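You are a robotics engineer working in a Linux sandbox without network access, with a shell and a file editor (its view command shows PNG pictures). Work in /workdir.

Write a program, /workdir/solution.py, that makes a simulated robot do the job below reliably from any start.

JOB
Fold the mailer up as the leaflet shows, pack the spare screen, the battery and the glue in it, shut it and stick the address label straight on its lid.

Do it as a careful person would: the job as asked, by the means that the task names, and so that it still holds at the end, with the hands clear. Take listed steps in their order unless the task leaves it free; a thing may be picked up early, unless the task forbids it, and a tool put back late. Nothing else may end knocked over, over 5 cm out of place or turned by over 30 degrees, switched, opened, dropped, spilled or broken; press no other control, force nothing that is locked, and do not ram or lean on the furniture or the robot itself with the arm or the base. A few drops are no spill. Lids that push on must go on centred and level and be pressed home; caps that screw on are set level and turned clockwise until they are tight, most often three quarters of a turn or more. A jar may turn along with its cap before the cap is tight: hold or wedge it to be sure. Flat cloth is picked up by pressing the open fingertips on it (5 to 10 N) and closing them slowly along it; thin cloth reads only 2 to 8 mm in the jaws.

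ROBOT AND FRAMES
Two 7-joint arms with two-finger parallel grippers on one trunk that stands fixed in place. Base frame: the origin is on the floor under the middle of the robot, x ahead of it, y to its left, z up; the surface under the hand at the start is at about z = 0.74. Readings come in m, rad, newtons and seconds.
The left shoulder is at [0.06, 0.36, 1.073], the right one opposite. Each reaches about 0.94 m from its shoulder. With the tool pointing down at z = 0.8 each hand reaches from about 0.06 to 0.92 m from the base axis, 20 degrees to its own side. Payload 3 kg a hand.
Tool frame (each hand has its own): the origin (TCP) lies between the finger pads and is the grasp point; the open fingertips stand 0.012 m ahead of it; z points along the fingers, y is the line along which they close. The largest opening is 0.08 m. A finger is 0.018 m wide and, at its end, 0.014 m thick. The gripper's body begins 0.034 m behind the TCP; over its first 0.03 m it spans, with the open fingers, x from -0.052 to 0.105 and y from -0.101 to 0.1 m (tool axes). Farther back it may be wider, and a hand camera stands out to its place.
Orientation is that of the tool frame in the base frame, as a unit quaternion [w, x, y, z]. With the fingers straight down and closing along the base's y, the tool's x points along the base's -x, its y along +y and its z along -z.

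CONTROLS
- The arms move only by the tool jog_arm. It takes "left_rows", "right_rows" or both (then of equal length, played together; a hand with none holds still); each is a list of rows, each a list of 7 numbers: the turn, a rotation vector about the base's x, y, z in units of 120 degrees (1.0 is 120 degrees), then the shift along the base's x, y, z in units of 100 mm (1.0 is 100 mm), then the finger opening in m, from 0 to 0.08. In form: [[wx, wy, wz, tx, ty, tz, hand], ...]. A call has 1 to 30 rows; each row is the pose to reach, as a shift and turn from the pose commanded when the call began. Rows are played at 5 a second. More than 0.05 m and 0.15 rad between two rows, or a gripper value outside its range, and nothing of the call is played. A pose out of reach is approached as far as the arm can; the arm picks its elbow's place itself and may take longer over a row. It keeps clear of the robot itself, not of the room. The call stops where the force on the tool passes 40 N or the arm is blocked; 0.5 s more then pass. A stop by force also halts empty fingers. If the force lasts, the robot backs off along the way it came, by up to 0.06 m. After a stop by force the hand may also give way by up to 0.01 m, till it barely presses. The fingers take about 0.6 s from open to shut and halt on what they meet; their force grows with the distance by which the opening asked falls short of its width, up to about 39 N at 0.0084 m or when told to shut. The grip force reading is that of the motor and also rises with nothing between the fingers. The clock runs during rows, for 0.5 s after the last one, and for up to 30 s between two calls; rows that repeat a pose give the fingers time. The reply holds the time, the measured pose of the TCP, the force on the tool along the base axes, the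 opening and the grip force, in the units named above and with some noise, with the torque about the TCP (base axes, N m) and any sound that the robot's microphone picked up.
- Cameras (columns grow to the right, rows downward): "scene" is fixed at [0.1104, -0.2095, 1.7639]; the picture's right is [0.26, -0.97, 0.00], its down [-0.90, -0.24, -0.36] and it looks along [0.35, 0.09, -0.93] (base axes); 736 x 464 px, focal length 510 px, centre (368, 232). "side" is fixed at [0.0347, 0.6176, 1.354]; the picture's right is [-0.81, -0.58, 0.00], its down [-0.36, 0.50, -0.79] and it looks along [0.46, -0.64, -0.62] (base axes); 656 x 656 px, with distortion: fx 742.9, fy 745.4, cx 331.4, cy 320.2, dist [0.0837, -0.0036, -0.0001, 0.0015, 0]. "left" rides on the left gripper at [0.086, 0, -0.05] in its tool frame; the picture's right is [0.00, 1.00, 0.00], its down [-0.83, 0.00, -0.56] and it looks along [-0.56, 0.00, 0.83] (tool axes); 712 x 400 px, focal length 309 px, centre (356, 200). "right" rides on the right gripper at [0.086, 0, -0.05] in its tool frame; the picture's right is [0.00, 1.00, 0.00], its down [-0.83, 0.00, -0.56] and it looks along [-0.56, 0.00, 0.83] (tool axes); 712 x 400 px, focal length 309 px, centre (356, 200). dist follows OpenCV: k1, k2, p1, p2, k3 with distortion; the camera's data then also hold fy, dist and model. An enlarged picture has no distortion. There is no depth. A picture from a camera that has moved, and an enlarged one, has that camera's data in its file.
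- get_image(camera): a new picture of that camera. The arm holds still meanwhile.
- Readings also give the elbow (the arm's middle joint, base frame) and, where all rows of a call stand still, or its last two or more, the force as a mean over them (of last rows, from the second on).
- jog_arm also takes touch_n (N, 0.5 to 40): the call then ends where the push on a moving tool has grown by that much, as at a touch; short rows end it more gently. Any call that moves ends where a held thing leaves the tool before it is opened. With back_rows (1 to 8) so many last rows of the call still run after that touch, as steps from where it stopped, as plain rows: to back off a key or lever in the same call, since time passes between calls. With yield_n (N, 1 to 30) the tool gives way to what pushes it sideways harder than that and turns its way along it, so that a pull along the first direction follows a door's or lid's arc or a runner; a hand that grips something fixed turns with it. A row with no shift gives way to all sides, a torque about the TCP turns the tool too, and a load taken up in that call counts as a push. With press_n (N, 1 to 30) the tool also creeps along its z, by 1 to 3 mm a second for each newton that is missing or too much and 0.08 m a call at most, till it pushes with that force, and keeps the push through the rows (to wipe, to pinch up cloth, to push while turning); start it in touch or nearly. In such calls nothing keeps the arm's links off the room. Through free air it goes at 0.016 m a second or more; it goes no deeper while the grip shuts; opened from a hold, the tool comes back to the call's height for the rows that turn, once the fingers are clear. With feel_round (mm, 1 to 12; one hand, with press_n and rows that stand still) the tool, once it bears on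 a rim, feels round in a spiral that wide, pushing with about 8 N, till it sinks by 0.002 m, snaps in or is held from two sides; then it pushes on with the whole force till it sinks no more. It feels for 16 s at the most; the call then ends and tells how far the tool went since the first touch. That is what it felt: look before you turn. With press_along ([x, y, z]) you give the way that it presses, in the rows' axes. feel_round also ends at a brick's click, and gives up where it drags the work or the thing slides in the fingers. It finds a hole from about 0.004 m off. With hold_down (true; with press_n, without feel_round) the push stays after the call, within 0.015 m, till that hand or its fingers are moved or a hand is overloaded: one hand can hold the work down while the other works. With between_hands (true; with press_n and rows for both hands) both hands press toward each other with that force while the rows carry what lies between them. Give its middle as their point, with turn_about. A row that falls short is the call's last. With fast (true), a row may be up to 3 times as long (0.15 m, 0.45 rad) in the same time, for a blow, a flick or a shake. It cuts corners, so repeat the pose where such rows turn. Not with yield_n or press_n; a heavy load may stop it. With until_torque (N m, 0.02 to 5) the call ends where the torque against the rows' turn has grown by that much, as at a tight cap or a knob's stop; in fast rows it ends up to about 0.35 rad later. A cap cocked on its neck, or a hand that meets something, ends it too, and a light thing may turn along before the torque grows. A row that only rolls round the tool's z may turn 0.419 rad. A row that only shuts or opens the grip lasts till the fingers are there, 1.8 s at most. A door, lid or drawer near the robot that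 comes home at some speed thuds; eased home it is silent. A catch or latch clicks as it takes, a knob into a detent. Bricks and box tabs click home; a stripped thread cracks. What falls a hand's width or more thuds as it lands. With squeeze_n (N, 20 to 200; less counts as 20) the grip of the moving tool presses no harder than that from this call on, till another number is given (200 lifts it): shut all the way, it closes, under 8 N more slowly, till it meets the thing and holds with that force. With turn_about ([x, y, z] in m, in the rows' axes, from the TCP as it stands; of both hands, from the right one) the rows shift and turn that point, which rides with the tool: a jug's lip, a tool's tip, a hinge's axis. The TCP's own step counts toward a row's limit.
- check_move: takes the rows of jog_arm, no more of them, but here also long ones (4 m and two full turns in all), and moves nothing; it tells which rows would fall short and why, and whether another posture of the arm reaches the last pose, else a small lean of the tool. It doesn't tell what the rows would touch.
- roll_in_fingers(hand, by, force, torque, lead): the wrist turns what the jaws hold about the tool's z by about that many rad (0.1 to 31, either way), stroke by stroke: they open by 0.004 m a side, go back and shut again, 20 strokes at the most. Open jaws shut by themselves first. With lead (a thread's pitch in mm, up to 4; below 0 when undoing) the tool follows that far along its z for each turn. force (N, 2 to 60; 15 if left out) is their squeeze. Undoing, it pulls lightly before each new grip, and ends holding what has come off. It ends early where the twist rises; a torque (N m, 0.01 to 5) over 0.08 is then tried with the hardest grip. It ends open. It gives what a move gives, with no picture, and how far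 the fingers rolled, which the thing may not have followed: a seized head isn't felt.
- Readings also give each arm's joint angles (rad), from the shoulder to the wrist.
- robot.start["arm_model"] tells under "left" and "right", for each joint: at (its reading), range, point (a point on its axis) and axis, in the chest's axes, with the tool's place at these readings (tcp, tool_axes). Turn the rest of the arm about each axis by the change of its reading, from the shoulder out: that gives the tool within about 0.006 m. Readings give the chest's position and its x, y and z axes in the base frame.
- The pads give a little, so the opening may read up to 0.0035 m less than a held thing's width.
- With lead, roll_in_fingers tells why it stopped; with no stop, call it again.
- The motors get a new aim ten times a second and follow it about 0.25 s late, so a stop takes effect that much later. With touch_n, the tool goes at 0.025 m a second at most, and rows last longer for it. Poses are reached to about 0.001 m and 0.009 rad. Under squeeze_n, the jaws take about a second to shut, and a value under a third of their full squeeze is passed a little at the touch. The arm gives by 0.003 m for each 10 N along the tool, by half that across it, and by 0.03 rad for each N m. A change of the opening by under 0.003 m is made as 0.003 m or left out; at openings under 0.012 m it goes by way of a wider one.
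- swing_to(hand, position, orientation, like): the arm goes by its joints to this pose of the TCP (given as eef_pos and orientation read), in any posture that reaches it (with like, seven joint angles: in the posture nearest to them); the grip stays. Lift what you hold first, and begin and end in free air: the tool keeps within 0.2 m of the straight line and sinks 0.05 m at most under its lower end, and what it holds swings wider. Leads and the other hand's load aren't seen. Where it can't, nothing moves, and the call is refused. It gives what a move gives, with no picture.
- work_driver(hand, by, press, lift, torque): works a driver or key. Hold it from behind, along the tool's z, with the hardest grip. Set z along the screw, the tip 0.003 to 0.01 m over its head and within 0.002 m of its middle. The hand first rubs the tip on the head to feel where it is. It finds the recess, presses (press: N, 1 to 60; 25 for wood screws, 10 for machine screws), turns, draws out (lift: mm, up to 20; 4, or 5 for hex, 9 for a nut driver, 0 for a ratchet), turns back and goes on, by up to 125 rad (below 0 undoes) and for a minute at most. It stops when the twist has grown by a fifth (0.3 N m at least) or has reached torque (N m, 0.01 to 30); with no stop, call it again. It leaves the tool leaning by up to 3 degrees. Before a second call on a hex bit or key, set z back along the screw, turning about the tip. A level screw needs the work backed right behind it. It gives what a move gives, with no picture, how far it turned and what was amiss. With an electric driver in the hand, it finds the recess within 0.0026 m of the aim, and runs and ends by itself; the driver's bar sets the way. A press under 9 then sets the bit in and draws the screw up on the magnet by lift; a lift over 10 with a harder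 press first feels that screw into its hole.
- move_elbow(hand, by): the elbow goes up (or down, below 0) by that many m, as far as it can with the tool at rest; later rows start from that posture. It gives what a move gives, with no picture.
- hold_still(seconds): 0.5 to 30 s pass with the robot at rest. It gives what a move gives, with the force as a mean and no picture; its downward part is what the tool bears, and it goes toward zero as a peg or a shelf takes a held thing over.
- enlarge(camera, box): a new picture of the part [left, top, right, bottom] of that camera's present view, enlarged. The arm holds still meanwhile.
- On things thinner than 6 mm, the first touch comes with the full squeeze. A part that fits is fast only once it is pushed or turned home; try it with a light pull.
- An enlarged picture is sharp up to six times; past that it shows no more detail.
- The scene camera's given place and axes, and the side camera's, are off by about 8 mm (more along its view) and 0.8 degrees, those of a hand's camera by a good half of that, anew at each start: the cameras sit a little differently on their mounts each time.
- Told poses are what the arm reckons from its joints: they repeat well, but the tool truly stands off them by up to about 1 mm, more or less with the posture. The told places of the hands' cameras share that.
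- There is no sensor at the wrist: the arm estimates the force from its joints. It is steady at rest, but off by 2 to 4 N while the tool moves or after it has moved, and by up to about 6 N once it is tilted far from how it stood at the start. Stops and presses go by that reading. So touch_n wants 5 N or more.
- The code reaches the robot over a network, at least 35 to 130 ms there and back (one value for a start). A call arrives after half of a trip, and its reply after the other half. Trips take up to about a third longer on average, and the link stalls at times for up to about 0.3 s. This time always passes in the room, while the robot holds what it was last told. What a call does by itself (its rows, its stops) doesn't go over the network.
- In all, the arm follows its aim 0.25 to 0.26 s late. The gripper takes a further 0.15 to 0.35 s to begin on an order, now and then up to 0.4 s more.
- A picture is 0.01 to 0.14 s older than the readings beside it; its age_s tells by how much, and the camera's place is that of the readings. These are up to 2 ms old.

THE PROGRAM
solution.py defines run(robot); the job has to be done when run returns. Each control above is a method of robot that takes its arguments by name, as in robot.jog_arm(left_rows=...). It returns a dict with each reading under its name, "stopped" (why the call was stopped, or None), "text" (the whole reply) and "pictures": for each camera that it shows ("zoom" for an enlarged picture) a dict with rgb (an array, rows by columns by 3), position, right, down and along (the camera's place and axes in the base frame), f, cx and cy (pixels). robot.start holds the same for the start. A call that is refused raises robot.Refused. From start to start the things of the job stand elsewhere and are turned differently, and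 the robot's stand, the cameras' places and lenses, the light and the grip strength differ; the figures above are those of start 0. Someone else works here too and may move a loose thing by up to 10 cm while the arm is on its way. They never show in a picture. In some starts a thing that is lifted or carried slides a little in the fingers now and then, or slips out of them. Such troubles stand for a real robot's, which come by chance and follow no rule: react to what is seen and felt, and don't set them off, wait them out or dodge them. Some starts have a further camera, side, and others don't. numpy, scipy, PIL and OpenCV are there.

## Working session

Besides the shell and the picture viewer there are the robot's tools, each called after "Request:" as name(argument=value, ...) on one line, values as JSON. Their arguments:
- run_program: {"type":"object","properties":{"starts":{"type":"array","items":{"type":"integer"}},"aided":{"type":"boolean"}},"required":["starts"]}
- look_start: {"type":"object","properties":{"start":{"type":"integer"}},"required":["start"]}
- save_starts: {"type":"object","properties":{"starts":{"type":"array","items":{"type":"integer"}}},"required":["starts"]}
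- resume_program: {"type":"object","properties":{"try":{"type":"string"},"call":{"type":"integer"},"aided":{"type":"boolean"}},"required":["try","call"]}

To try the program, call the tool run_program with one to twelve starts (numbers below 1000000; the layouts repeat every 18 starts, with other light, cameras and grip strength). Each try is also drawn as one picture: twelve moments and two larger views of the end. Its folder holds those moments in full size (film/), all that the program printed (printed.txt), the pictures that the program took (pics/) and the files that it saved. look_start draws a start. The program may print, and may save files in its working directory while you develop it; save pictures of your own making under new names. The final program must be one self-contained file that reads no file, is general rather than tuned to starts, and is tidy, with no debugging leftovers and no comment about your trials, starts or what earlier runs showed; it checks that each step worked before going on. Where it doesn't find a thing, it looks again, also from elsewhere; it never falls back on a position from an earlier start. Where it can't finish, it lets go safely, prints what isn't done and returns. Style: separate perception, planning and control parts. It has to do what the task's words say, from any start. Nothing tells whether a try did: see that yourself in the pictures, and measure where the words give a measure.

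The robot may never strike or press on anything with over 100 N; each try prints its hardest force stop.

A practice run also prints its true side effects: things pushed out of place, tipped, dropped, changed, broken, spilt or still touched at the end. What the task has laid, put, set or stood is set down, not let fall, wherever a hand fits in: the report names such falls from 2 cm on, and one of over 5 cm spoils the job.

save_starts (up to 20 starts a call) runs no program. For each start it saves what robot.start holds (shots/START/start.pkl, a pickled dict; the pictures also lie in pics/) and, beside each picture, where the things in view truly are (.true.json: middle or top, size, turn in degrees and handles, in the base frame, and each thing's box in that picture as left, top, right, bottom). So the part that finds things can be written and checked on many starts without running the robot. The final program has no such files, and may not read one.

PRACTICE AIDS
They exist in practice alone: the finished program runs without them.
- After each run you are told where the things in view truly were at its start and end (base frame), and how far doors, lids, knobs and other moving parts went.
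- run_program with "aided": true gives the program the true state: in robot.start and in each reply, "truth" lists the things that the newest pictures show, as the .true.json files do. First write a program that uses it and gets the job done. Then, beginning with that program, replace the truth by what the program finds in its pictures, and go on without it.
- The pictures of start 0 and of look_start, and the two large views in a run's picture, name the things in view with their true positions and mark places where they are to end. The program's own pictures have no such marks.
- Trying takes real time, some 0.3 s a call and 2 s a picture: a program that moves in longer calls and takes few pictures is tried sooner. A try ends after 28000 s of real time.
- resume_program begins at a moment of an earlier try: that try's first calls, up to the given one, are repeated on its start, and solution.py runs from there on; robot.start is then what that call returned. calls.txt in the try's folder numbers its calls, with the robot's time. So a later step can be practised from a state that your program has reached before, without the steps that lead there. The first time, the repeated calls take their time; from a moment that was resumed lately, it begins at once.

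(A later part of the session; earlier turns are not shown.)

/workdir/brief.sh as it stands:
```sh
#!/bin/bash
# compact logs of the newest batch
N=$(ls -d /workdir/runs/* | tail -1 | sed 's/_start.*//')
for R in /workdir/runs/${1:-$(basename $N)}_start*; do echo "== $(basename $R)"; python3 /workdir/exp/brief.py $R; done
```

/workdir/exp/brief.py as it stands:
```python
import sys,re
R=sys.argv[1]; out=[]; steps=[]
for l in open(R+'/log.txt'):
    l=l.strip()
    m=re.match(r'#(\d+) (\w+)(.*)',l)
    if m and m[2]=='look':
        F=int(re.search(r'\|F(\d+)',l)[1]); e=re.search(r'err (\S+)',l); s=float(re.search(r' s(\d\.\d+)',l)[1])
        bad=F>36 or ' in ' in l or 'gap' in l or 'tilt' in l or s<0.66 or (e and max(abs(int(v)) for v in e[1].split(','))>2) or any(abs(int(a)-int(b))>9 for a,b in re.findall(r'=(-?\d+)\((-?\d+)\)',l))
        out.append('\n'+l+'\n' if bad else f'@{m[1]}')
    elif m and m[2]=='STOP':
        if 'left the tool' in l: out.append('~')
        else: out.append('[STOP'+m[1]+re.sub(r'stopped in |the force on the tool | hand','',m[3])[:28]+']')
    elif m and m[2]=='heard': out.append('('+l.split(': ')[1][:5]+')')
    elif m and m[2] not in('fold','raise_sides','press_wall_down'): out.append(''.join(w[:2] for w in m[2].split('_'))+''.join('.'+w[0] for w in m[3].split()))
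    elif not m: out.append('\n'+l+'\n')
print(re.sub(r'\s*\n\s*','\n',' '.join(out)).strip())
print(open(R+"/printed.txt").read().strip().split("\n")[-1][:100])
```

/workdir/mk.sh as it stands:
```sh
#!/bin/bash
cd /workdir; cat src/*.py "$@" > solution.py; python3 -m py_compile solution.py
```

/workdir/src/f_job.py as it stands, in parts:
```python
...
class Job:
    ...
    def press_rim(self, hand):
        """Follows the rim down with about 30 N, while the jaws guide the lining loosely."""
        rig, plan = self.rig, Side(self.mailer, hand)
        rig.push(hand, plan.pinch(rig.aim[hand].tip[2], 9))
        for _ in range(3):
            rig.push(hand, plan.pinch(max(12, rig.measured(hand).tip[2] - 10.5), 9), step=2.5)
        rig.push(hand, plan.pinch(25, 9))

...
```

```bash
cd /workdir; cat src/d2_poses.py; cat exp/dbg.py
```

```text
# ======================================================================================================
# Planning: the poses of the hands
# ======================================================================================================

FINGER = 13.3
HOME_POSTURE = (0.2, 0.0, 0.0, 2.3, 0.0, 0.9, -1.4)


def home_pose(hand):
    return WORLD.pose(vec(450, 0, 330) + 270 * OUTWARD[hand], EZ, OUTWARD[hand], 80)


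def survey_pose(hand, shift=0.0):
    return WORLD.pose(vec(380 + shift, 0, 450) + (300 + shift) * OUTWARD[hand], lean(EX, 10), -EX, 80)


def look_pose(hand, mailer, ahead=0):
    """High beside the mailer, with the camera looking in at it."""
    middle = np.clip(mailer.frame.point((0, 25, 0)), (400, -80, 0), (600, 170, 0))
    return WORLD.pose(middle + 175 * OUTWARD[hand] + vec(ahead, 0, 300), EZ, OUTWARD[hand], 80)


def jaw(frame, point, tilt, opening, out=EX, camera=-EY, inner=False, forward=0):
    """Jaws that close along `out` and lean that way. The point is the tip of the outer finger's pad, or with
    `inner` that of the inner finger's back."""
    nod = turn(EX, forward)
    across = nod @ (out * cos(tilt) - EZ * sin(tilt))
    distance = -opening / 2 - FINGER if inner else opening / 2
    return frame.pose(vec(*point) - across * distance, nod @ lean(out, tilt), nod @ camera, opening)


def nose(frame, point, out, tilt=0):
    """Both fingertips side by side, with their inner edges at the point."""
    across = out * cos(tilt) - EZ * sin(tilt)
    return frame.pose(vec(*point) + 8.5 * across, lean(out, tilt), across, 60)


def fingertip(frame, point, up, camera, opening, along, ahead):
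    """A hand with a given spot of its tips at the point: `ahead` toward the camera and `along` the jaws."""
    up = unit(up)
    camera = unit(camera - up * (up @ camera))
    return frame.pose(vec(*point) - camera * ahead - np.cross(up, camera) * along, up, camera, opening)


class EndWalls:
    """The front wall is worked by the right hand; the tuck flap, and the back wall by way of it, by the left."""

    def __init__(self, mailer):
        self.mailer, self.frame = mailer, mailer.frame.side('left')

    def front(self, y, z, tilt=2.5):
        return jaw(self.frame, (22, y, z), tilt, 80, -EY, EX)

    def back(self, y, z, tilt=2.5):
        return jaw(self.frame, (0, y, z), tilt, 80, EY, -EX)

    def front_stop(self, y, z):
        return nose(self.frame, (0, y, z), -EY)

    def back_stop(self, y, z):
        return nose(self.frame, (0, y, z), EY)

    def hold(self, z):
        return Side(self.mailer, 'left').hold_flat(z)

    @staticmethod
    def level(z):
        """The lean that keeps the idle finger just over the card while the working one is at height z."""
        return max(-10, np.degrees(np.arcsin((3.5 - z) / (80 if z < 3.5 else 93))))

    def front_lift(self, angle, squeeze):
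        z = 0.5 + (64 - squeeze) * sin(angle)
        return self.front(-46 - (67 - squeeze) * cos(angle), z, self.level(z))

    def tuck_lift(self, angle, squeeze):
        z = 0.5 + (59 - squeeze) * sin(angle)
        return self.back(205.5 + (62 - squeeze) * cos(angle), z - 3.5, self.level(z))

    def front_fold(self, angle):
        """Nearly upright while the wall is low, so as not to lift the mailer by it."""
        tilt = np.interp(angle, (70, 115), (8, 28))
        edge, slope = BLANK.but({'front': angle}).spot('front', 0, -113, 0), max(angle, 90 - tilt)
        return nose(self.frame, (0, edge[1] + 10 * cos(slope), max(5, edge[2] - 10 * sin(slope))), -EY, tilt)

    def back_fold(self, angle):
        give = np.clip(0.8 * angle, 0, 8)
        angles = {'back': angle, 'lid': give, 'tuck': self.mailer['tuck'] + 0.35 * give}
        edge, slope = BLANK.but(angles).spot('tuck', 0, 267.5, 0), max(sum(angles.values()), 68)
        return nose(self.frame, (0, edge[1] - 12 * cos(slope), max(8, edge[2] - 12 * sin(slope))), EY, 22)

    def back_press(self, angle, radius=55):
        """On the outer face of the back wall, or further out on the lid."""
        return nose(self.frame, BLANK.but({'back': angle}).spot('back', 0, 49 + radius, 0), EY, 22)


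class Side:
    """The poses in which a hand works on its own side of the mailer. x leads outward on that side."""
    BACK_EAR_SWEEP = ((140, 45, 30), (125, 33, 30), (112, 22, 31), (100, 16, 33), (86, 14, 35), (73, 14, 37), (64, 19, 38), (54, 29, 38))
    # Ways of the fingers at a side wall, all at one y: x and z, the lean, the opening and the lean toward the robot.
    AHEAD_OF_WING = -16
    SCOOP_FROM_TABLE = ((225, 12, 19, 0), (219, 24, 27, 0), (209, 39, 35, 0), (194, 52, 42, 0))
    SCOOP_OVER = ((178, 64, 45, 0), (157, 76, 45, 25), (132, 86, 45, 50))
    WALL_UP = ((148, 43, 45, 50), (122, 44, 45, 50), (105, 46, 45, 50), (91, 48, 45, 48))
    LINING_DOWN = ((91, 47, 30, 43, 3), (90.5, 48, 15, 39, 6), (90.3, 50, 3, 36, 8))
    BACKING = (91, 50, 55, 50)
    BACKING_OFF = ((100, 45, 50, 80), (190, 35, 45, 80), (230, 120, 20, 80))
    # The wing's angle, and the place of the fingertips along the lid's x and z.
    WING_STROKE = np.array([(-15, 117, -31.4), (0, 117, -19.4), (10, 119.3, -7.9), (20, 119, 3), (30, 116.9, 12.4),
                            (50, 110.1, 25.9), (70, 97.2, 36.7), (90, 82.7, 41.5), (110, 65.8, 40), (130, 53.8, 34.2),
                            (150, 45.5, 26.9), (160, 41.7, 21.6)])

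    def __init__(self, mailer, hand):
        self.mailer, self.frame = mailer, mailer.frame.side(hand)

    def shift(self, pose, *by):
        return self.frame.shift(pose, *by)

    def hold_flat(self, z):
        """Over the lining of a side wall that still lies flat."""
        return nose(self.frame, (178, 0, z + 17 * sin(15)), EX, 15)

    def on_ear(self, wall, angle, radius, height):
        """A point on the outer face of an ear."""
        shape = BLANK.but({wall: min(self.mailer[wall], 88), f'right {wall} ear': angle})
        return shape.spot(f'right {wall} ear', 85 + radius, (49 + height) * (1 if wall == 'back' else -1), 0)

    def front_ear(self, angle):
        radius, height, forward, ahead = (np.interp(angle, (15, 60, 80, 105, 150), values) for values in (
            (36, 36, 34, 31, 34), (19, 22, 26, 32, 32), (0.33, 0.33, 0.3, 0.15, 0), (-8.5, -8.5, -8.5, 8.5, 8.5)))
        return fingertip(self.frame, self.on_ear('front', angle, radius, height), vec(0.42, -forward, 1), -EY, 0, -FINGER, ahead)

    def back_ear(self, angle):
        """Between the open jaws, for the hand's body to stay in front of the wing."""
        return fingertip(self.frame, self.on_ear('back', angle, 37, 22), vec(0.58, -0.1, 1), EX, 80, 40, -8.5)

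    def back_ear_sweep(self, *point):
        return fingertip(self.frame, point, vec(0.4, -0.55, 1), -EY, 0, -FINGER, 0)

    def at_end(self, x, z, tilt=4, opening=54):
        """The outer finger's pad at the tab on the end of the lining."""
        return jaw(self.frame, (x, -3, z), tilt, opening)

    def lining_lift(self, angle, squeeze):
        return self.at_end(156.5 + (69 - squeeze) * cos(angle), (69 - squeeze) * sin(angle))

    def scoop(self, x, z, tilt, opening):
        return jaw(self.frame, (x, self.AHEAD_OF_WING, z), tilt, opening, inner=True)

    def claw(self, x, z, tilt, opening, forward=0):
        """The outer finger stands the wall up while the inner one turns the lining down."""
        return jaw(self.frame, (x, self.AHEAD_OF_WING, z), tilt, opening, forward=forward)

    def pinch(self, z, opening):
        return self.claw(85 + opening / 2, z, 0, opening, 8)

    def tuck_grip(self, opening, lift=0, slant=0, **angles):
        shape = BLANK.but({name: angles.get(name, self.mailer[name]) for name in ('back', 'lid', 'tuck')})
        up = shape.placed()['tuck'][0] @ heading(90 - slant)
        return self.frame.pose(shape.spot('tuck', 65 * sin(slant), 243.5 + lift, CARD / 2), up, EX, opening)

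    def wing_push(self, angle):
        shape = BLANK.but({'back': 90, 'lid': self.mailer['lid']})
        axes = shape.placed()['lid'][0]
        x, z = (np.interp(angle, self.WING_STROKE[:, 0], self.WING_STROKE[:, k]) for k in (1, 2))
        return self.frame.pose(shape.spot('lid', x, 171, z), axes @ lean(EX, 62), axes @ lean(-EX, 28), 0)

    def rim_hold(self, depth):
        return self.frame.pose(vec(90, 0, 68) - lean(EX, 42) * depth, lean(EX, 42), EX, 60)

    def label_pin(self, z):
        return fingertip(self.frame, (0, 30, z), vec(0.4, 0.85, 1), EY, 0, -FINGER, 8.5)

    def label_press(self, *point):
        return self.frame.pose(point, EZ, EX, 0)

    def label_watch(self):
        return self.frame.pose((120, 50, 150), EZ, EX, 80)


def over_box(frame, x, y, z, opening):
    return frame.pose((x, y, z), EZ, -EX, opening)


def lid_swing(frame, lid, tuck, back=0):
    """The front finger's back on the tuck flap: it swings the lid over and keeps the flap turned in."""
    point = BLANK.but({'back': 90, 'lid': lid, 'tuck': tuck}).spot('tuck', 0, 251.5 - FINGER * (lid + tuck >= 90), -back)
    return over_box(frame, -5, point[1] + 25 + FINGER * (lid + tuck < 90), point[2], 50)


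class Grasp(namedtuple('Grasp', 'way offset pitch')):
    """Across an item, 7 mm deep, with the camera toward one of its ends and the fingers `offset` that way."""

    def pose(self, item, lift, opening):
        height = item.get('z', 0) + item.parts['body'].height - 7 + lift
        return item.frame.pose((self.way * self.offset, 0, height), lean(EX * self.way, self.pitch), EX * self.way, opening)


def plan_grasp(item, offset, table, pitches=(0, 15, -15, 28, -28)):
    def cost(grasp):
        pose = grasp.pose(item, 0, 0)
        strain = max(0, -pose.axes[:, 0] @ unit(vec(-0.3, 1, 0)))
        return (max(0, 10 - reach_margin('left', pose)) + max(0, 5 - hand_room(table, pose)) / 2 + 100 * strain
                + abs(grasp.pitch) / 10)

    return min((Grasp(way, offset, pitch) for way in (1, -1) for pitch in pitches), key=cost)


# The items are stacked in this order. They are held near one end and tilted, for the hand to stay clear of the walls.
Stowage = namedtuple('Stowage', 'floor roll pitch offset')
STOWAGE = {'spare screen': Stowage(3, 0, 22, 54), 'battery': Stowage(19, 3, 12, 30), 'glue': Stowage(35, 5, 0, 0)}


def stow_pose(frame, name, opening, lift=0):
    floor, roll, pitch, offset = STOWAGE[name]
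    axes, half = turn(EX, roll) @ turn(EY, pitch), vec(*ITEM_SIZES[name]) / 2
    middle = vec(0, 0, floor + 0.5 + lift + abs(axes[2]) @ half)
    return frame.pose(middle + axes @ vec(-offset, 0, half[2] - 7), axes[:, 2], -axes[:, 0], opening)


# The places of the fingertips along the label and over the table, and their opening.
LABEL_PINCH = ((-35, 75.5, 28), (-29.5, 81, 28), (-26.5, 86.5, 12), (-26.3, 87, 0))
LABEL_PEEL = ((-20, 100, 0), (-5, 120, 0), (10, 140, 0), (15, 150, 0))
LABEL_LAYING = ((-12, 145, 0), (-10, 124, 0), (-15, 108, 0), (-22.5, 93, 0))
LID_TOP = 67.5


def label_grip(frame, swivel, y, z, opening):
    """The jaws hold the label's free end at a slope. The hand is swivelled outward in the plane of its pads."""
    axes = turn(EX, -45) @ turn(EZ, swivel)
    return frame.pose((0, y, z), axes @ -EY, axes @ -EX, opening)


def plan_swivel(feeder):
    """The least swivel that keeps the wrist far enough from the shoulder."""
    return max(range(30, 60, 5), key=lambda swivel: min(10, *[
        reach_margin('right', label_grip(feeder, swivel, *at)) for at in LABEL_PINCH + LABEL_PEEL]))


def corrected(used, wanted, seen):
    """Working in the frame `used` has put a thing where it is `seen`. In this frame it will come where it is wanted."""
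    return Frame(*wanted.point(seen.local(used.origin))[:2], used.yaw + wrap(wanted.yaw - seen.yaw))


# ---------------- development only
import builtins, pickle, time, sys
np.set_printoptions(precision=0, suppress=True, linewidth=200)
_log=open('log.txt','w',buffering=1)
def log(*a): builtins.print(*a,file=_log)
_NAMES={'front wall':'front','back wall':'back','lid':'lid','tuck flap':'tuck'}
for _s in HANDS:
    for _a,_b in (('front ear','front ear'),('back ear','back ear'),('outer wall','wall'),('wall top','rim'),('inner wall','lining'),('lid wing','wing')): _NAMES[f'{_s} {_a}']=f'{_s} {_b}'
def short(n): return {'front':'F','back':'B','lid':'LID','tuck':'T'}.get(n) or n[0].upper()+{'front ear':'fe','back ear':'be','wall':'ow','rim':'top','lining':'iw','wing':'wing'}[n.split(' ',1)[1]]
def arm_balls(model,q,side):
    R=np.eye(3); t=np.zeros(3); P=[]; Ax=[]
    for p,a,d in zip(np.array(model['point']),np.array(model['axis']),np.array(q)-model['at']):
        P.append(R@p+t); Ax.append(R@a); Rj=turn(a,np.degrees(d)); t=t+R@(p-Rj@p); R=R@Rj
    tcp=R@np.array(model['tcp'])+t; up=unit(P[6]-tcp); w=P[5]; f=Ax[4]*np.sign(Ax[4]@(P[3]-w)); s=-Ax[5]*side
    caps={'elbow':(P[3]-Ax[3]*0.06,P[3]+Ax[3]*0.06,0.06),'fore':(w+f*0.36,w+f*0.2,0.06),'blade':(w+f*0.2+s*0.06,w+s*0.085,0.042),'l6':(w+s*0.05,w-s*0.0,0.055),'l7':(tcp+up*0.11,tcp+up*0.25,0.047)}
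    out={k:(np.linspace(a,b,9),r) for k,(a,b,r) in caps.items()}
    y=R@np.array(model['tool_axes'])[1]; out['hand']=(np.linspace(tcp+up*0.07-y*0.075,tcp+up*0.07+y*0.075,9),0.03)
    return out
class Spy:
    """counts calls, keeps the newest truth, notes forces, joint limits and the gap between the arms"""
    def __init__(s,robot,n=0):
        s.robot=robot; s.start=robot.start; s.Refused=robot.Refused; s.n=n; s.T={}; s.fresh={}; s.fmax=0; s.gap=(999,''); s.lim=(9,''); s.last=robot.start
        s.arms=robot.start.get('arm_model') or pickle.load(open('/workdir/shots/0/start.pkl','rb'))['arm_model']
    def __getattr__(s,name):
        def call(**k):
            r=getattr(s.robot,name)(**k); s.n+=1
            for t in r.get('truth',[]): s.T[t['name']]=t; s.fresh[t['name']]=s.n
            if r.get('stopped'): log(f'  #{s.n} STOP',r['stopped'][:130])
            if name!='check_move' and 'out of reach' in r['text']: log(f'  #{s.n}',[l[:200] for l in r['text'].split('\n') if 'reach' in l])
            for l in r['text'].split('\n'):
                if 'heard' in l: log(f'  #{s.n}',l[:80])
            if 'left_eef_pos' in r:
                s.last=r; s.fmax=max(s.fmax,*[norm(r[h+'_contact_force']) for h in HANDS])
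                a,b=(arm_balls(s.arms[h],r[h+'_joint angles'],g) for h,g in (('left',1),('right',-1)))
                s.gap=min(s.gap,*[(round(1000*(np.linalg.norm(A[:,None]-B,axis=2).min()-ra-rb)),f'{i}/{j}#{s.n}') for i,(A,ra) in a.items() for j,(B,rb) in b.items()])
                for h in HANDS:
                    q=np.array(r[h+'_joint angles']); lo,hi=np.array(s.arms[h]['range']).T; m=np.minimum(q-lo,hi-q); s.lim=min(s.lim,(round(float(m.min()),2),f'{h[0]}q{m.argmin()+1}#{s.n}'))
            if TRACE and name in('jog_arm','hold_still'): log(f'    #{s.n}',*[f'{h[0]}F{np.array(r[h+"_contact_force"])}o{r[h+"_opening"]*1000:.0f}' for h in HANDS],s.angles(s.n))
            return r
        return call
    def true(s,since): return {_NAMES[n[7:]]:t['now'] for n,t in s.T.items() if 'now' in t and s.fresh[n]>=since}
    def angles(s,since): return ' '.join(f'{short(k)}={v:.0f}' for k,v in s.true(since).items() if abs(v)>1.5)
TRACE=False
_look=Job.look; _track=track; _shares=[]
def track(*a,**k):
    r=_track(*a,**k); _shares.append(0 if r is None else filling(r,a[1],'card')); return r
def look(self,*a,**k):
    choices=list(self.unsure); unsure={n for o in choices for d in o for n in d}; before=self.mailer; _look(self,*a,**k); spy=self.rig.robot; m=self.mailer; T=spy.true(spy.n-8); t=spy.T.get('mailer')
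    s=f"#{spy.n} look {m['x']:.0f},{m['y']:.0f},{wrap(m['yaw']):.0f} s{_shares[-1]:.2f}"
    if t and spy.fresh['mailer']>=spy.n-8: s+=f" err {m['x']-t['centre'][0]*1000:.0f},{m['y']-t['centre'][1]*1000:.0f},{wrap(m['yaw']-t['yaw']):.0f}"+(f" tilt{t['tilt']}" if t['tilt'] else '')
    s+=' '+' '.join(f'{short(k)}={m[k]:.0f}'+(f'({T[k]:.0f})' if k in T else '') for k in PANELS if k in m and (k in unsure or (k in T and abs(T[k]-m[k])>5)))
    s+=f' |F{spy.fmax:.0f}'+(f' gap{spy.gap}' if spy.gap[0]<30 else '')+(f' lim{spy.lim}' if spy.lim[0]<0.15 else ''); spy.fmax=0; spy.gap=(999,''); spy.lim=(9,'')
    if m['tuck']>45 and m['lid']<0 and m['left wing']>60: s+=' in '+','.join('%.2f'%filling(Thing(block(*ITEM_SIZES[n]),dict(z=STOWAGE[n].floor)).at(m.frame),self.views,ITEM_COLOURS[n]) for n in STOWAGE)
    log(s); self.saved[spy.n]=pickle.dumps({k:v for k,v in self.__dict__.items() if k in('mailer','label','crosswise','square','items','cameras')})
    open(f'state{spy.n}.pkl','wb').write(self.saved[spy.n]); pickle.dump((before,choices,T,t),open(f'truth{spy.n}.pkl','wb'))
Job.look=look; Job.saved={}
def _announce(name):
    f=getattr(Job,name)
    def g(self,*a,**k):
        log(f'#{self.rig.robot.n} {name}',*[x for x in a if isinstance(x,(str,int))]); return f(self,*a,**k)
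    setattr(Job,name,g)
for _n in list(Job.__dict__):
    if _n.split('_')[0] in('crease','straighten','raise','carry','fold','lock','set','bend','pack','shut','stick','press','peel','withdraw') and _n not in('carry','press_rim'): _announce(_n)
_survey=Job.survey
def survey(self):
    _survey(self); T=self.rig.robot.T
    e=lambda b,n,p: vec(b['x']-T[n]['centre'][0]*1000,b['y']-T[n]['centre'][1]*1000,wrap(b['yaw']-T[n]['yaw'],p)) if n in T else ''
    log('survey',e(self.mailer,'mailer',360),*[e(i,n,180) for n,i in self.items.items()],e(self.label,'address label',360),'places',*[(p['x'],p['y'],round(self.table.room(p.outline()))) for p in (self.crosswise,self.square)])
    pickle.dump({k:v for k,v in self.__dict__.items() if k in('mailer','label','crosswise','square','items','cameras')},open(f'state{self.rig.robot.n}.pkl','wb'))
    t=self.table; np.savez_compressed('table.npz',free=t.free.astype('f2'),inward=t.inward.astype('f2'))
Job.survey=survey
_locate=Job.locate
def locate(self,name):
    d=_locate(self,name); spy=self.rig.robot; t=spy.T.get(name); i=self.items[name]
    e=vec(i['x']-t['centre'][0]*1000,i['y']-t['centre'][1]*1000,wrap(i['yaw']-t['yaw'],180)) if t else vec(0,0,0)
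    if d>12 or abs(e).max()>3.5: log(f'located #{spy.n} {name} moved {d:.0f} err',e)
    return d
Job.locate=locate
import types
_m=sys.modules.setdefault('jobmod',types.ModuleType('jobmod'))
for _c in (Thing,Part,Camera): _c.__module__='jobmod'; setattr(_m,_c.__name__,_c)
_run=run
def run(robot): guarded(lambda: _run(Spy(robot)))
RESUME=None
def resumed(robot,folder,n):
    import glob
    folder=glob.glob(f'/workdir/runs/{folder}')[0]
    job=Job(Spy(robot,n)); job.__dict__.update(pickle.load(open(f'{folder}/state{n}.pkl','rb')))
    t=job.table=Table.__new__(Table); t.top=TopView([]); d=np.load(f'{folder}/table.npz'); t.free,t.inward=d['free'].astype(float),d['inward'].astype(float)
    np.savez_compressed('table.npz',**d)
    return job
def tell(job,tag=''):
    rig=job.rig; spy=rig.robot; f=job.mailer.frame; t=spy.T['mailer']
    log(f'#{spy.n}',tag,*[f'{h[0]}e{f.local(rig.measured(h).tip)-f.local(rig.aim[h].tip)}F{f.axes.T@rig.force(h)}o{rig.measured(h).opening:.1f}g{rig.reply[h+"_gripper_force"]:.0f}' for h in HANDS if norm(rig.force(h))>5.5],
        f"box{f.local(np.array(t['centre'])*1000-(0,0,740))}y{wrap(t['yaw']-f.yaw):.0f}t{t['tilt']}",spy.angles(spy.n),f'gap{spy.gap}' if spy.gap[0]<40 else ''); spy.gap=(999,'')
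def go_on(job,first):
    S=job.steps(); job.look()
    for s in S[[i for i,s in enumerate(S) if first in s.name][0]:]: job.achieve(s)
    log('ALL DONE')
_fl=find_laid_label
def find_laid_label(parts,frame,*a):
    r=_fl(parts,frame,*a)
    if r: log('laid',np.round(frame.local(r.frame.origin)[:2]),round(r['yaw']-frame.yaw,1))
    return r
def guarded(f):
    try: f()
    except Trouble as e: log('TROUBLE',e)
def traced(job):
    move=job.rig.move
    def m(*a,**k):
        try: return move(*a,**k)
        finally: tell(job,' '.join(f'{h[0]}{job.mailer.frame.side(h).local(k[h][-1].tip)}' for h in HANDS if h in k))
    job.rig.move=m
def q(rig,tag=''): log(tag,*[f"{h[0]}{np.round(np.array(rig.joints(h))*100)}" for h in HANDS])
def probe(job,hand='left'):
    rig=job.rig; f=job.mailer.frame.side(hand); p=rig.aim[hand]
    Rig.move(rig,**{hand:[p.moved(EZ*max(0,120-p.tip[2])),f.pose((30,-90,110),vec(0.2,-0.3,1),-EY,30)]}); tell(job,'probe')
def qtraced(job,*hands):
    move=job.rig.move
    def m(*a,**k):
        try: return move(*a,**k)
        finally: log(f'#{job.rig.robot.n}',*[f"{h[0]}{job.mailer.frame.side(h).local(k[h][-1].tip)}q{np.round(np.array(job.rig.joints(h))*100)}".replace('.','') for h in hands if h in k])
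    job.rig.move=m
_plh=Job.press_lining_home
def plh(self,hand):
    _plh(self,hand); T=self.rig.robot.true(self.rig.robot.n); log('rim %s/%s'%tuple(round(T.get(f'{hand} {p}',-1)) for p in('rim','lining')))
Job.press_lining_home=plh
def ears(job):
    """F and B from the ears' true middles"""
    spy=job.rig.robot; t=spy.T['mailer']; f=Frame(t['centre'][0]*1000,t['centre'][1]*1000,t['yaw']); out=''
    for w,s in (('front',-1),('back',1)):
        P=[f.local(np.array(spy.T[n]['centre'])*1000-(0,0,740)) for h in HANDS if spy.fresh.get(n:=f'mailer {h} {w} ear',0)>=spy.n]
        if P: p=np.mean(P,axis=0); out+=f' {w[0].upper()}~{np.degrees(np.arctan2(p[2]-1.5,s*p[1]-49))-35.4:.0f}'
    return out
def stepwise(job,**k):
    """every pose of a move in a call of its own"""
    move=job.rig.move
    def m(**k):
        P={h:k.pop(h) for h in HANDS if h in k}
        for i in range(max(map(len,P.values()))):
            try: move(**{h:[p[min(i,len(p)-1)]] for h,p in P.items()},**k)
            finally: tell(job,' '.join(f'{h[0]}{job.mailer.frame.side(h).local(p[min(i,len(p)-1)].tip)}' for h,p in P.items())+ears(job))
    job.rig.move=m
```

```bash
cd /workdir; sed -i 's/tip\[2\] - 10.5), 9), step=2.5/tip[2] - 10), 9), step=2.5/' src/f_job.py; ./mk.sh exp/dbg.py
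```

```text
(no output)
```

Request:
run_program(starts=[8,2,0,1], aided=true)

```text
start 8: the program ran to its end; ended at 897 s after 415 calls; force stops 0; side effects: none; picture: runs/158_start8/film.png
truly, at the start (base frame, m): mailer middle [0.467, -0.15, 0.741], turned -29.0 degrees; spare screen middle [0.279, 0.196, 0.748], turned 94.0 degrees; mailer inside top [0.469, -0.147, 0.743], turned -29.0 degrees; battery middle [0.417, 0.206, 0.748], turned 31.0 degrees; glue middle [0.527, 0.197, 0.749], turned -110.0 degrees; address label middle [0.402, -0.449, 0.815], turned -104.0 degrees; mailer right front ear middle [0.522, -0.271, 0.741], turned to -0.0 degrees (shut 90.0, open 0.0); mailer front wall middle [0.428, -0.222, 0.741], turned to 0.0 degrees (shut 90.0, open 0.0); mailer right outer wall middle [0.573, -0.208, 0.741], turned to -0.0 degrees (shut 90.0, open 0.0); mailer tuck flap middle [0.58, 0.058, 0.741], turned to -0.0 degrees (shut 90.0, open 0.0); sealed ampelvo carton middle [0.817, 0.335, 0.791], turned -92.0 degrees; mailer right wall top middle [0.604, -0.225, 0.741], turned to -0.0 degrees (shut 90.0, open 0.0); mailer right inner wall middle [0.635, -0.242, 0.741], turned to -0.0 degrees (shut 90.0, open 0.0); mailer right back ear middle [0.598, -0.131, 0.741], turned to 0.0 degrees (shut 90.0, open 0.0); mailer back wall middle [0.506, -0.079, 0.741], turned to -0.0 degrees (shut 90.0, open 0.0); label feeder middle [0.442, -0.459, 0.777], turned -104.0 degrees
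truly, at the end (base frame, m): mailer middle [0.409, 0.023, 0.741], turned -90.0 degrees; spare screen middle [0.64, 0.238, 0.748], turned 90.0 degrees; mailer inside top [0.413, 0.023, 0.743], turned -90.0 degrees; battery middle [0.542, 0.42, 0.748], turned -180.0 degrees; glue middle [0.403, 0.5, 0.749], turned 0.0 degrees; address label middle [0.402, -0.449, 0.815], turned -104.0 degrees; mailer tuck flap middle [0.503, 0.023, 0.908], turned to 61.3 degrees (shut 90.0, open 0.0); mailer left lid wing middle [0.474, 0.118, 0.853], turned to 38.4 degrees (shut 90.0, open 0.0); mailer right lid wing middle [0.485, -0.078, 0.844], turned to 0.0 degrees (shut 90.0, open 0.0); mailer left wall top middle [0.409, 0.108, 0.807], turned to 87.9 degrees (shut 90.0, open 0.0); mailer lid middle [0.486, 0.023, 0.844], turned to -38.5 degrees (shut 90.0, open 0.0); mailer leaflet middle [0.794, -0.222, 0.873], turned -92.0 degrees; mailer left outer wall middle [0.409, 0.111, 0.774], turned to 89.6 degrees (shut 90.0, open 0.0); mailer left inner wall middle [0.409, 0.104, 0.775], turned to 91.4 degrees (shut 90.0, open 0.0); mailer left front ear middle [0.381, 0.108, 0.772], turned to 89.4 degrees (shut 90.0, open 0.0); mailer left back ear middle [0.436, 0.108, 0.772], turned to 89.4 degrees (shut 90.0, open 0.0)
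truly, parts that move: mailer right front ear turns from 90 (shut) to 0 (open) degrees: -0 at the start, -48.7 to 153.9 on the way, 89.4 at the end; mailer front wall turns from 90 (shut) to 0 (open) degrees: 0 at the start, 0 to 150.7 on the way, 90.1 at the end; mailer right outer wall turns from 90 (shut) to 0 (open) degrees: -0 at the start, -0.1 to 90.5 on the way, 89.6 at the end; mailer tuck flap turns from 90 (shut) to 0 (open) degrees: -0 at the start, -0 to 104.9 on the way, 61.3 at the end; mailer right wall top turns from 90 (shut) to 0 (open) degrees: -0 at the start, -1 to 94.1 on the way, 92.5 at the end; mailer right inner wall turns from 90 (shut) to 0 (open) degrees: -0 at the start, -0 to 134.7 on the way, 86.8 at the end; mailer right back ear turns from 90 (shut) to 0 (open) degrees: 0 at the start, -42.9 to 151.4 on the way, 89.4 at the end; mailer back wall turns from 90 (shut) to 0 (open) degrees: -0 at the start, -0 to 151.8 on the way, 91.1 at the end
Giving up, as the mailer is not to be seen
Not done: fold the left wing, fold the right wing, pack the spare screen, pack the battery, pack the glue, shut the lid, stick the label on

start 2: the program ran to its end; ended at 1322 s after 627 calls; force stops 1, the hardest at 40 N; side effects: none; picture: runs/158_start2/film.png
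truly, at the start (base frame, m): mailer middle [0.545, -0.087, 0.741], turned -106.0 degrees; spare screen middle [0.489, 0.268, 0.748], turned -91.0 degrees; mailer inside top [0.549, -0.088, 0.743], turned -106.0 degrees; battery middle [0.759, 0.155, 0.748], turned 168.0 degrees; glue middle [0.662, 0.393, 0.749], turned 37.0 degrees; address label middle [0.553, -0.402, 0.815], turned -57.0 degrees; mailer right wall top middle [0.502, -0.238, 0.741], turned to -0.0 degrees (shut 90.0, open 0.0); mailer right outer wall middle [0.512, -0.203, 0.741], turned to -0.0 degrees (shut 90.0, open 0.0); mailer right inner wall middle [0.493, -0.271, 0.741], turned to -0.0 degrees (shut 90.0, open 0.0); mailer right back ear middle [0.593, -0.211, 0.741], turned to 0.0 degrees (shut 90.0, open 0.0); label feeder middle [0.587, -0.379, 0.777], turned -57.0 degrees; mailer right front ear middle [0.439, -0.167, 0.741], turned to -0.0 degrees (shut 90.0, open 0.0); mailer right lid wing middle [0.672, -0.228, 0.741], turned to 0.0 degrees (shut 90.0, open 0.0); mailer back wall middle [0.624, -0.109, 0.741], turned to -0.0 degrees (shut 90.0, open 0.0); mailer front wall middle [0.467, -0.065, 0.741], turned to 0.0 degrees (shut 90.0, open 0.0); mailer lid middle [0.7, -0.131, 0.741], turned to -0.0 degrees (shut 90.0, open 0.0)
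truly, at the end (base frame, m): mailer middle [0.516, 0.075, 0.741], turned -89.0 degrees; spare screen middle [0.517, 0.075, 0.751], turned -88.0 degrees; mailer inside top [0.52, 0.075, 0.743], turned -89.0 degrees; battery middle [0.518, 0.072, 0.767], turned 90.0 degrees; glue middle [0.519, 0.071, 0.784], turned 91.0 degrees; address label middle [0.514, 0.073, 0.806], turned -90.0 degrees; mailer left wall top middle [0.515, 0.16, 0.807], turned to 87.7 degrees (shut 90.0, open 0.0); mailer left front ear middle [0.487, 0.16, 0.773], turned to 89.4 degrees (shut 90.0, open 0.0); mailer left lid wing middle [0.517, 0.15, 0.781], turned to 93.3 degrees (shut 90.0, open 0.0); mailer left outer wall middle [0.515, 0.163, 0.774], turned to 89.6 degrees (shut 90.0, open 0.0); mailer left inner wall middle [0.515, 0.156, 0.775], turned to 91.7 degrees (shut 90.0, open 0.0); mailer left back ear middle [0.542, 0.16, 0.772], turned to 89.4 degrees (shut 90.0, open 0.0); mailer lid middle [0.516, 0.075, 0.804], turned to 91.5 degrees (shut 90.0, open 0.0); label feeder middle [0.587, -0.379, 0.777], turned -56.0 degrees; mailer front wall middle [0.466, 0.074, 0.774], turned to 89.2 degrees (shut 90.0, open 0.0); mailer tuck flap middle [0.469, 0.074, 0.773], turned to 88.1 degrees (shut 90.0, open 0.0)
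truly, parts that move: mailer right wall top turns from 90 (shut) to 0 (open) degrees: -0 at the start, -0.9 to 91.4 on the way, 89.4 at the end; mailer right outer wall turns from 90 (shut) to 0 (open) degrees: -0 at the start, -0.1 to 90.4 on the way, 89.6 at the end; mailer right inner wall turns from 90 (shut) to 0 (open) degrees: -0 at the start, -0 to 139.5 on the way, 90 at the end; mailer right back ear turns from 90 (shut) to 0 (open) degrees: 0 at the start, -30.1 to 150.9 on the way, 89.4 at the end; mailer right front ear turns from 90 (shut) to 0 (open) degrees: -0 at the start, -47.3 to 155 on the way, 89.4 at the end; mailer right lid wing turns from 90 (shut) to 0 (open) degrees: 0 at the start, 0 to 161.2 on the way, 95.3 at the end; mailer back wall turns from 90 (shut) to 0 (open) degrees: -0 at the start, -0 to 148.8 on the way, 91.2 at the end; mailer front wall turns from 90 (shut) to 0 (open) degrees: 0 at the start, 0 to 150.5 on the way, 89.2 at the end
Drawing back, as a move was cut short: stopped in row 16 (left hand): the force on the tool passed its limit at 40 N
The mailer is folded, packed, shut and labelled.

start 0: the program ran to its end; ended at 1379 s after 675 calls; force stops 3, the hardest at 40 N; side effects: none; picture: runs/158_start0/film.png
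truly, at the start (base frame, m): mailer middle [0.383, -0.259, 0.741], turned -79.0 degrees; spare screen middle [0.617, 0.084, 0.748], turned 152.0 degrees; mailer inside top [0.387, -0.258, 0.743], turned -79.0 degrees; battery middle [0.368, 0.312, 0.748], turned -76.0 degrees; glue middle [0.512, 0.228, 0.749], turned -170.0 degrees; address label middle [0.559, -0.475, 0.815], turned -72.0 degrees; mailer right lid wing middle [0.56, -0.327, 0.741], turned to 0.0 degrees (shut 90.0, open 0.0); mailer right back ear middle [0.482, -0.348, 0.741], turned to 0.0 degrees (shut 90.0, open 0.0); mailer lid middle [0.542, -0.228, 0.741], turned to -0.0 degrees (shut 90.0, open 0.0); label feeder middle [0.598, -0.463, 0.777], turned -72.0 degrees; mailer tuck flap middle [0.616, -0.214, 0.741], turned to -0.0 degrees (shut 90.0, open 0.0); mailer back wall middle [0.463, -0.243, 0.741], turned to -0.0 degrees (shut 90.0, open 0.0); mailer right outer wall middle [0.406, -0.378, 0.741], turned to -0.0 degrees (shut 90.0, open 0.0); mailer right wall top middle [0.413, -0.413, 0.741], turned to -0.0 degrees (shut 90.0, open 0.0); mailer left lid wing middle [0.522, -0.13, 0.741], turned to 0.0 degrees (shut 90.0, open 0.0); mailer right inner wall middle [0.419, -0.447, 0.741], turned to -0.0 degrees (shut 90.0, open 0.0)
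truly, at the end (base frame, m): mailer middle [0.477, 0.018, 0.741], turned -93.0 degrees; spare screen middle [0.477, 0.019, 0.751], turned 86.0 degrees; mailer inside top [0.481, 0.017, 0.743], turned -93.0 degrees; battery middle [0.479, 0.016, 0.767], turned -93.0 degrees; glue middle [0.478, 0.014, 0.784], turned 86.0 degrees; address label middle [0.476, 0.018, 0.806], turned -93.0 degrees; mailer left wall top middle [0.482, 0.103, 0.807], turned to 88.9 degrees (shut 90.0, open 0.0); mailer right wall top middle [0.472, -0.067, 0.807], turned to 88.6 degrees (shut 90.0, open 0.0); mailer left outer wall middle [0.482, 0.106, 0.774], turned to 89.6 degrees (shut 90.0, open 0.0); mailer left lid wing middle [0.483, 0.093, 0.781], turned to 92.4 degrees (shut 90.0, open 0.0); mailer left front ear middle [0.454, 0.104, 0.773], turned to 89.4 degrees (shut 90.0, open 0.0); mailer left inner wall middle [0.481, 0.099, 0.775], turned to 90.4 degrees (shut 90.0, open 0.0); mailer left back ear middle [0.509, 0.101, 0.772], turned to 89.4 degrees (shut 90.0, open 0.0); mailer right outer wall middle [0.472, -0.071, 0.774], turned to 89.6 degrees (shut 90.0, open 0.0); mailer right lid wing middle [0.475, -0.058, 0.781], turned to 93.4 degrees (shut 90.0, open 0.0); mailer right front ear middle [0.445, -0.066, 0.773], turned to 89.4 degrees (shut 90.0, open 0.0)
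truly, parts that move: mailer right lid wing turns from 90 (shut) to 0 (open) degrees: 0 at the start, 0 to 159 on the way, 93.4 at the end; mailer right back ear turns from 90 (shut) to 0 (open) degrees: 0 at the start, -42.1 to 143.5 on the way, 89.4 at the end; mailer lid turns from 90 (shut) to 0 (open) degrees: -0 at the start, -104.7 to 91.5 on the way, 91.5 at the end; mailer tuck flap turns from 90 (shut) to 0 (open) degrees: -0 at the start, -0 to 107.9 on the way, 88.1 at the end; mailer back wall turns from 90 (shut) to 0 (open) degrees: -0 at the start, -0 to 151.6 on the way, 91.2 at the end; mailer right outer wall turns from 90 (shut) to 0 (open) degrees: -0 at the start, -0.1 to 90.5 on the way, 89.6 at the end; mailer right wall top turns from 90 (shut) to 0 (open) degrees: -0 at the start, -1.1 to 91 on the way, 88.6 at the end; mailer left lid wing turns from 90 (shut) to 0 (open) degrees: 0 at the start, 0 to 155.1 on the way, 92.4 at the end
Drawing back, as a move was cut short: stopped in row 2 (left hand): the force on the tool passed its limit at 40 N
Drawing back, as a move was cut short: stopped in row 2 (left hand): the force on the tool passed its limit at 40 N
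The mailer is folded, packed, shut and labelled.

start 1: the program ran to its end; ended at 1394 s after 682 calls; force stops 0; side effects: none; picture: runs/158_start1/film.png
truly, at the start (base frame, m): mailer middle [0.484, -0.069, 0.741], turned -106.0 degrees; spare screen middle [0.687, 0.115, 0.748], turned 41.0 degrees; mailer inside top [0.488, -0.07, 0.743], turned -106.0 degrees; battery middle [0.476, 0.242, 0.748], turned 47.0 degrees; glue middle [0.771, 0.228, 0.749], turned 178.0 degrees; address label middle [0.508, -0.504, 0.815], turned -70.0 degrees; mailer left inner wall middle [0.538, 0.115, 0.741], turned to -0.0 degrees (shut 90.0, open 0.0); mailer left wall top middle [0.528, 0.081, 0.741], turned to -0.0 degrees (shut 90.0, open 0.0); mailer left outer wall middle [0.518, 0.047, 0.741], turned to -0.0 degrees (shut 90.0, open 0.0); mailer left front ear middle [0.437, 0.056, 0.741], turned to -0.0 degrees (shut 90.0, open 0.0); mailer right wall top middle [0.44, -0.219, 0.741], turned to -0.0 degrees (shut 90.0, open 0.0); mailer right back ear middle [0.531, -0.194, 0.741], turned to 0.0 degrees (shut 90.0, open 0.0); mailer right inner wall middle [0.43, -0.253, 0.741], turned to -0.0 degrees (shut 90.0, open 0.0); mailer right outer wall middle [0.45, -0.185, 0.741], turned to -0.0 degrees (shut 90.0, open 0.0); mailer left back ear middle [0.591, 0.01, 0.741], turned to 0.0 degrees (shut 90.0, open 0.0); mailer right lid wing middle [0.61, -0.211, 0.741], turned to 0.0 degrees (shut 90.0, open 0.0)
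truly, at the end (base frame, m): mailer middle [0.486, 0.022, 0.741], turned -90.0 degrees; spare screen middle [0.486, 0.024, 0.751], turned 90.0 degrees; mailer inside top [0.49, 0.022, 0.743], turned -90.0 degrees; battery middle [0.488, 0.02, 0.767], turned 91.0 degrees; glue middle [0.488, 0.019, 0.784], turned 90.0 degrees; address label middle [0.487, 0.022, 0.806], turned -91.0 degrees; mailer left wall top middle [0.486, 0.107, 0.807], turned to 88.4 degrees (shut 90.0, open 0.0); mailer right wall top middle [0.486, -0.064, 0.807], turned to 88.7 degrees (shut 90.0, open 0.0); mailer left outer wall middle [0.486, 0.11, 0.774], turned to 89.6 degrees (shut 90.0, open 0.0); mailer left lid wing middle [0.488, 0.098, 0.781], turned to 92.5 degrees (shut 90.0, open 0.0); mailer left front ear middle [0.458, 0.107, 0.773], turned to 89.4 degrees (shut 90.0, open 0.0); mailer left inner wall middle [0.486, 0.103, 0.775], turned to 91.0 degrees (shut 90.0, open 0.0); mailer left back ear middle [0.512, 0.107, 0.772], turned to 89.4 degrees (shut 90.0, open 0.0); mailer right outer wall middle [0.486, -0.067, 0.774], turned to 89.6 degrees (shut 90.0, open 0.0); mailer right front ear middle [0.458, -0.064, 0.773], turned to 89.4 degrees (shut 90.0, open 0.0); mailer right lid wing middle [0.487, -0.054, 0.781], turned to 92.9 degrees (shut 90.0, open 0.0)
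truly, parts that move: mailer left inner wall turns from 90 (shut) to 0 (open) degrees: -0 at the start, -0 to 140.9 on the way, 91 at the end; mailer left wall top turns from 90 (shut) to 0 (open) degrees: -0 at the start, -0.5 to 91.3 on the way, 88.4 at the end; mailer left outer wall turns from 90 (shut) to 0 (open) degrees: -0 at the start, -0.2 to 90.5 on the way, 89.6 at the end; mailer left front ear turns from 90 (shut) to 0 (open) degrees: -0 at the start, -55.3 to 150.2 on the way, 89.4 at the end; mailer right wall top turns from 90 (shut) to 0 (open) degrees: -0 at the start, -1 to 91 on the way, 88.7 at the end; mailer right back ear turns from 90 (shut) to 0 (open) degrees: 0 at the start, -40.9 to 151.5 on the way, 89.4 at the end; mailer right inner wall turns from 90 (shut) to 0 (open) degrees: -0 at the start, -0 to 140 on the way, 90.7 at the end; mailer right outer wall turns from 90 (shut) to 0 (open) degrees: -0 at the start, -0.1 to 90.5 on the way, 89.6 at the end
The mailer is folded, packed, shut and labelled.
```

```bash
cd /workdir; ./brief.sh
```

```text
== 158_start0
survey [-1. -2. -0.] [ 1. -2.  0.] [ 2. -1. -0.] [ 3. -1.  0.] [-1. -3. -1.] places (490, -30, 46) (460, 20, 23)
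seas.b sedo.b seas.g sedo.g seas.s.s sedo.s.s @68 cabyco @95 cabyco @129 crfr @145 crtu @161 foba @181 fofr @200 cabytu @215 fobaea.l @235 fofrea.l @251 fobaea.r @271 fofrea.r @287 stfr @301 stba @317 crli @337 losi prliho.r (click)
rim 87/92
prliho.l (click)
rim 90/89
@398 fotu @418 fowi.l
#435 look 472,17,-91 s0.94 err 0,0,-0 Lwing=95(93) Rfe=97(89) Rbe=95(89) |F17 in 0.00,0.00,0.00
fowi.r
#453 look 472,15,-92 s0.93 err 0,-1,-1 Rfe=97(89) Rbe=95(89) Rwing=98(94) |F18 in 0.00,0.00,0.00
pa.s.s
located #459 spare screen moved 3 err [0. 4. 1.]
[STOP461 row 2 (left): changed by as]
located #467 spare screen moved 2 err [ 0.  4. -0.]
[STOP469 row 2 (left): changed by as]
located #475 spare screen moved 6 err [-1.  5.  1.]
[STOP476 row 2 (left): passed its li] wi
#488 look 473,15,-92 s0.93 err 1,-1,-1 Rfe=97(89) Rbe=95(89) Rwing=99(94) |F31 in 0.00,0.00,0.00
pa.s.s
located #494 spare screen moved 1 err [-0.  4. -0.]
[STOP496 row 3 (left): changed by as]
located #502 spare screen moved 3 err [-0.  4. -0.]
[STOP504 row 3 (left): changed by as]
located #510 spare screen moved 3 err [-0.  4.  1.]
[STOP512 row 2 (left): changed by as]
located #518 spare screen moved 2 err [0. 4. 1.]
[STOP519 row 2 (left): passed its li] wi
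#531 look 472,16,-92 s0.94 err 0,-0,-1 Rfe=97(89) Rbe=95(89) Rwing=99(94) |F29 in 0.00,0.00,0.00
pa.s.s
#557 look 473,16,-92 s0.79 err 1,-0,-0 Rfe=97(89) Rbe=95(89) Rwing=99(94) |F4 in 0.66,0.00,0.02
pa.b
#583 look 472,16,-92 s0.78 err 1,-0,0 Rfe=97(89) Rbe=95(89) Rwing=99(94) |F4 in 0.16,0.58,0.04
pa.g
#609 look 472,16,-92 s0.78 err 1,-0,-0 Rfe=97(89) Rbe=95(89) Rwing=99(94) |F4 in 0.12,0.14,0.65
shli [STOP614 row 3 (right): passed its l] @634 stla pela
laid [-3.  2.] 0.1
@675
laid [-2. -0.] -1.6
The mailer is folded, packed, shut and labelled.
== 158_start1
survey [ 1. -0. -0.] [ 1.  2. -0.] [1. 1. 0.] [ 2.  0. -0.] [-1. -0. -1.] places (590, 50, 20) (470, 20, 79)
seas.b sedo.b seas.g sedo.g seas.s.s sedo.s.s @68 cabyco @104 cabyco @125 cabyco @142 crfr @158 crtu @174 foba @194 fofr @213 cabytu @228 cabytu @243 fobaea.l @263 fofrea.l @279 fobaea.r @299 fofrea.r @315 stfr @329 stba @345 crli @365 losi prliho.r ~ ~ ~ (click)
rim 87/92
prliho.l ~ ~ (click)
rim 88/91
@485 fotu @505 fowi.l
#523 look 484,21,-90 s0.94 err 2,0,0 Lwing=96(93) Rfe=95(89) Rbe=95(89) |F18 in 0.00,0.00,0.00
fowi.r
#540 look 485,21,-90 s0.93 err 2,1,0 Rfe=95(89) Rbe=95(89) Rwing=96(93) |F17 in 0.00,0.00,0.00
pa.s.s
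#566 look 485,21,-90 s0.78 err 2,-0,-0 Rfe=95(89) Rbe=95(89) |F3 in 0.67,0.00,0.01
pa.b
#592 look 485,21,-90 s0.77 err 2,-0,0 Rfe=95(89) Rbe=95(89) |F4 in 0.15,0.58,0.04
pa.g
#618 look 485,21,-90 s0.77 err 2,-0,-0 Rfe=95(89) Rbe=95(89) |F3 in 0.12,0.11,0.63
shli @641 stla pela
laid [-2.  3.] -0.5
@682
laid [-1.  2.] -1.4
The mailer is folded, packed, shut and labelled.
== 158_start2
survey [1. 2. 0.] [0. 1. 0.] [2. 2. 0.] [4. 6. 0.] [2. 2. 0.] places (640, -30, 25) (500, 60, 22)
seas.s.s
located #13 spare screen moved 3 err [0. 5. 0.]
sedo.s.s
located #24 spare screen moved 1 err [-4. -0. -0.]
seas.b
located #30 battery moved 2 err [-5.  1.  1.]
sedo.b
located #41 battery moved 1 err [-5.  1. -0.]
@51 cabyco @76 cabyco @102 cabyco @121 cabyco @138 crfr @154 crtu @170 foba [STOP171 row 16 (left): passed its l] wi @183 foba @203 fofr @222 cabytu @238 fobaea.l @258 fofrea.l @274 fobaea.r @294 fofrea.r @310 stfr @324 stba @340 crli @360 losi prliho.r ~ (click)
rim 80/100
prliho.l ~ (click)
rim 83/96
#423 look 512,66,-89 s0.89 err 1,2,0 F=95 B=89 LID=7(5) Low=89(90) Ltop=90(83) Liw=90(96) Row=91(90) Rtop=90(79) Riw=90(100) Rbe=97(89) |F30
fotu ~
#445 look 513,69,-89 s0.93 err 3,2,0 LID=-67(-64) T=60(61) Ltop=90(83) Liw=90(96) Rbe=97(89) |F14
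fowi.l ~
#464 look 514,73,-89 s0.92 err 3,2,0 Ltop=90(83) Liw=90(96) Lwing=97(94) Rbe=97(89) |F12 in 0.00,0.00,0.00
fowi.r
#481 look 515,74,-88 s0.92 err 3,2,1 Rbe=97(89) Rwing=100(96) |F17 in 0.00,0.00,0.00
pa.s.s
located #487 spare screen moved 2 err [-5. -0.  0.]
#507 look 517,75,-89 s0.75 err 3,2,1 Rbe=97(89) |F4 in 0.66,0.00,0.02
pa.b
located #513 battery moved 6 err [-6.  1.  1.]
#533 look 516,75,-89 s0.76 err 2,2,0 Rbe=97(89) |F2 in 0.16,0.55,0.04
pa.g
located #539 glue moved 2 err [4. 3. 1.]
#559 look 517,75,-89 s0.74 err 3,2,-0 Rbe=97(89) |F3 in 0.13,0.11,0.64
shli @582 stla pela
laid [-2.  4.] 0.5
laid [-0. -0.] -0.0
@627
laid [-0. -1.] -0.3
The mailer is folded, packed, shut and labelled.
== 158_start8
survey [-0. -1.  0.] [-0.  1.  0.] [ 1. -0.  0.] [ 2. -0. -1.] [-1. -0. -1.] places (450, -30, 25) (400, 20, 23)
seas.b sedo.b seas.g sedo.g seas.s.s sedo.s.s @68 cabyco @96 cabyco @112 crfr @128 crtu @144 foba @164 fofr @183 cabytu @198 fobaea.l @218 fofrea.l @234 fobaea.r @254 fofrea.r @270 stfr @284 stba @300 crli @320 losi prliho.r (click)
rim 88/92
prliho.l (click) ~
rim 88/91
@364 fotu @384 fowi.l wi
Not done: fold the left wing, fold the right wing, pack the spare screen, pack the battery, pack the
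```

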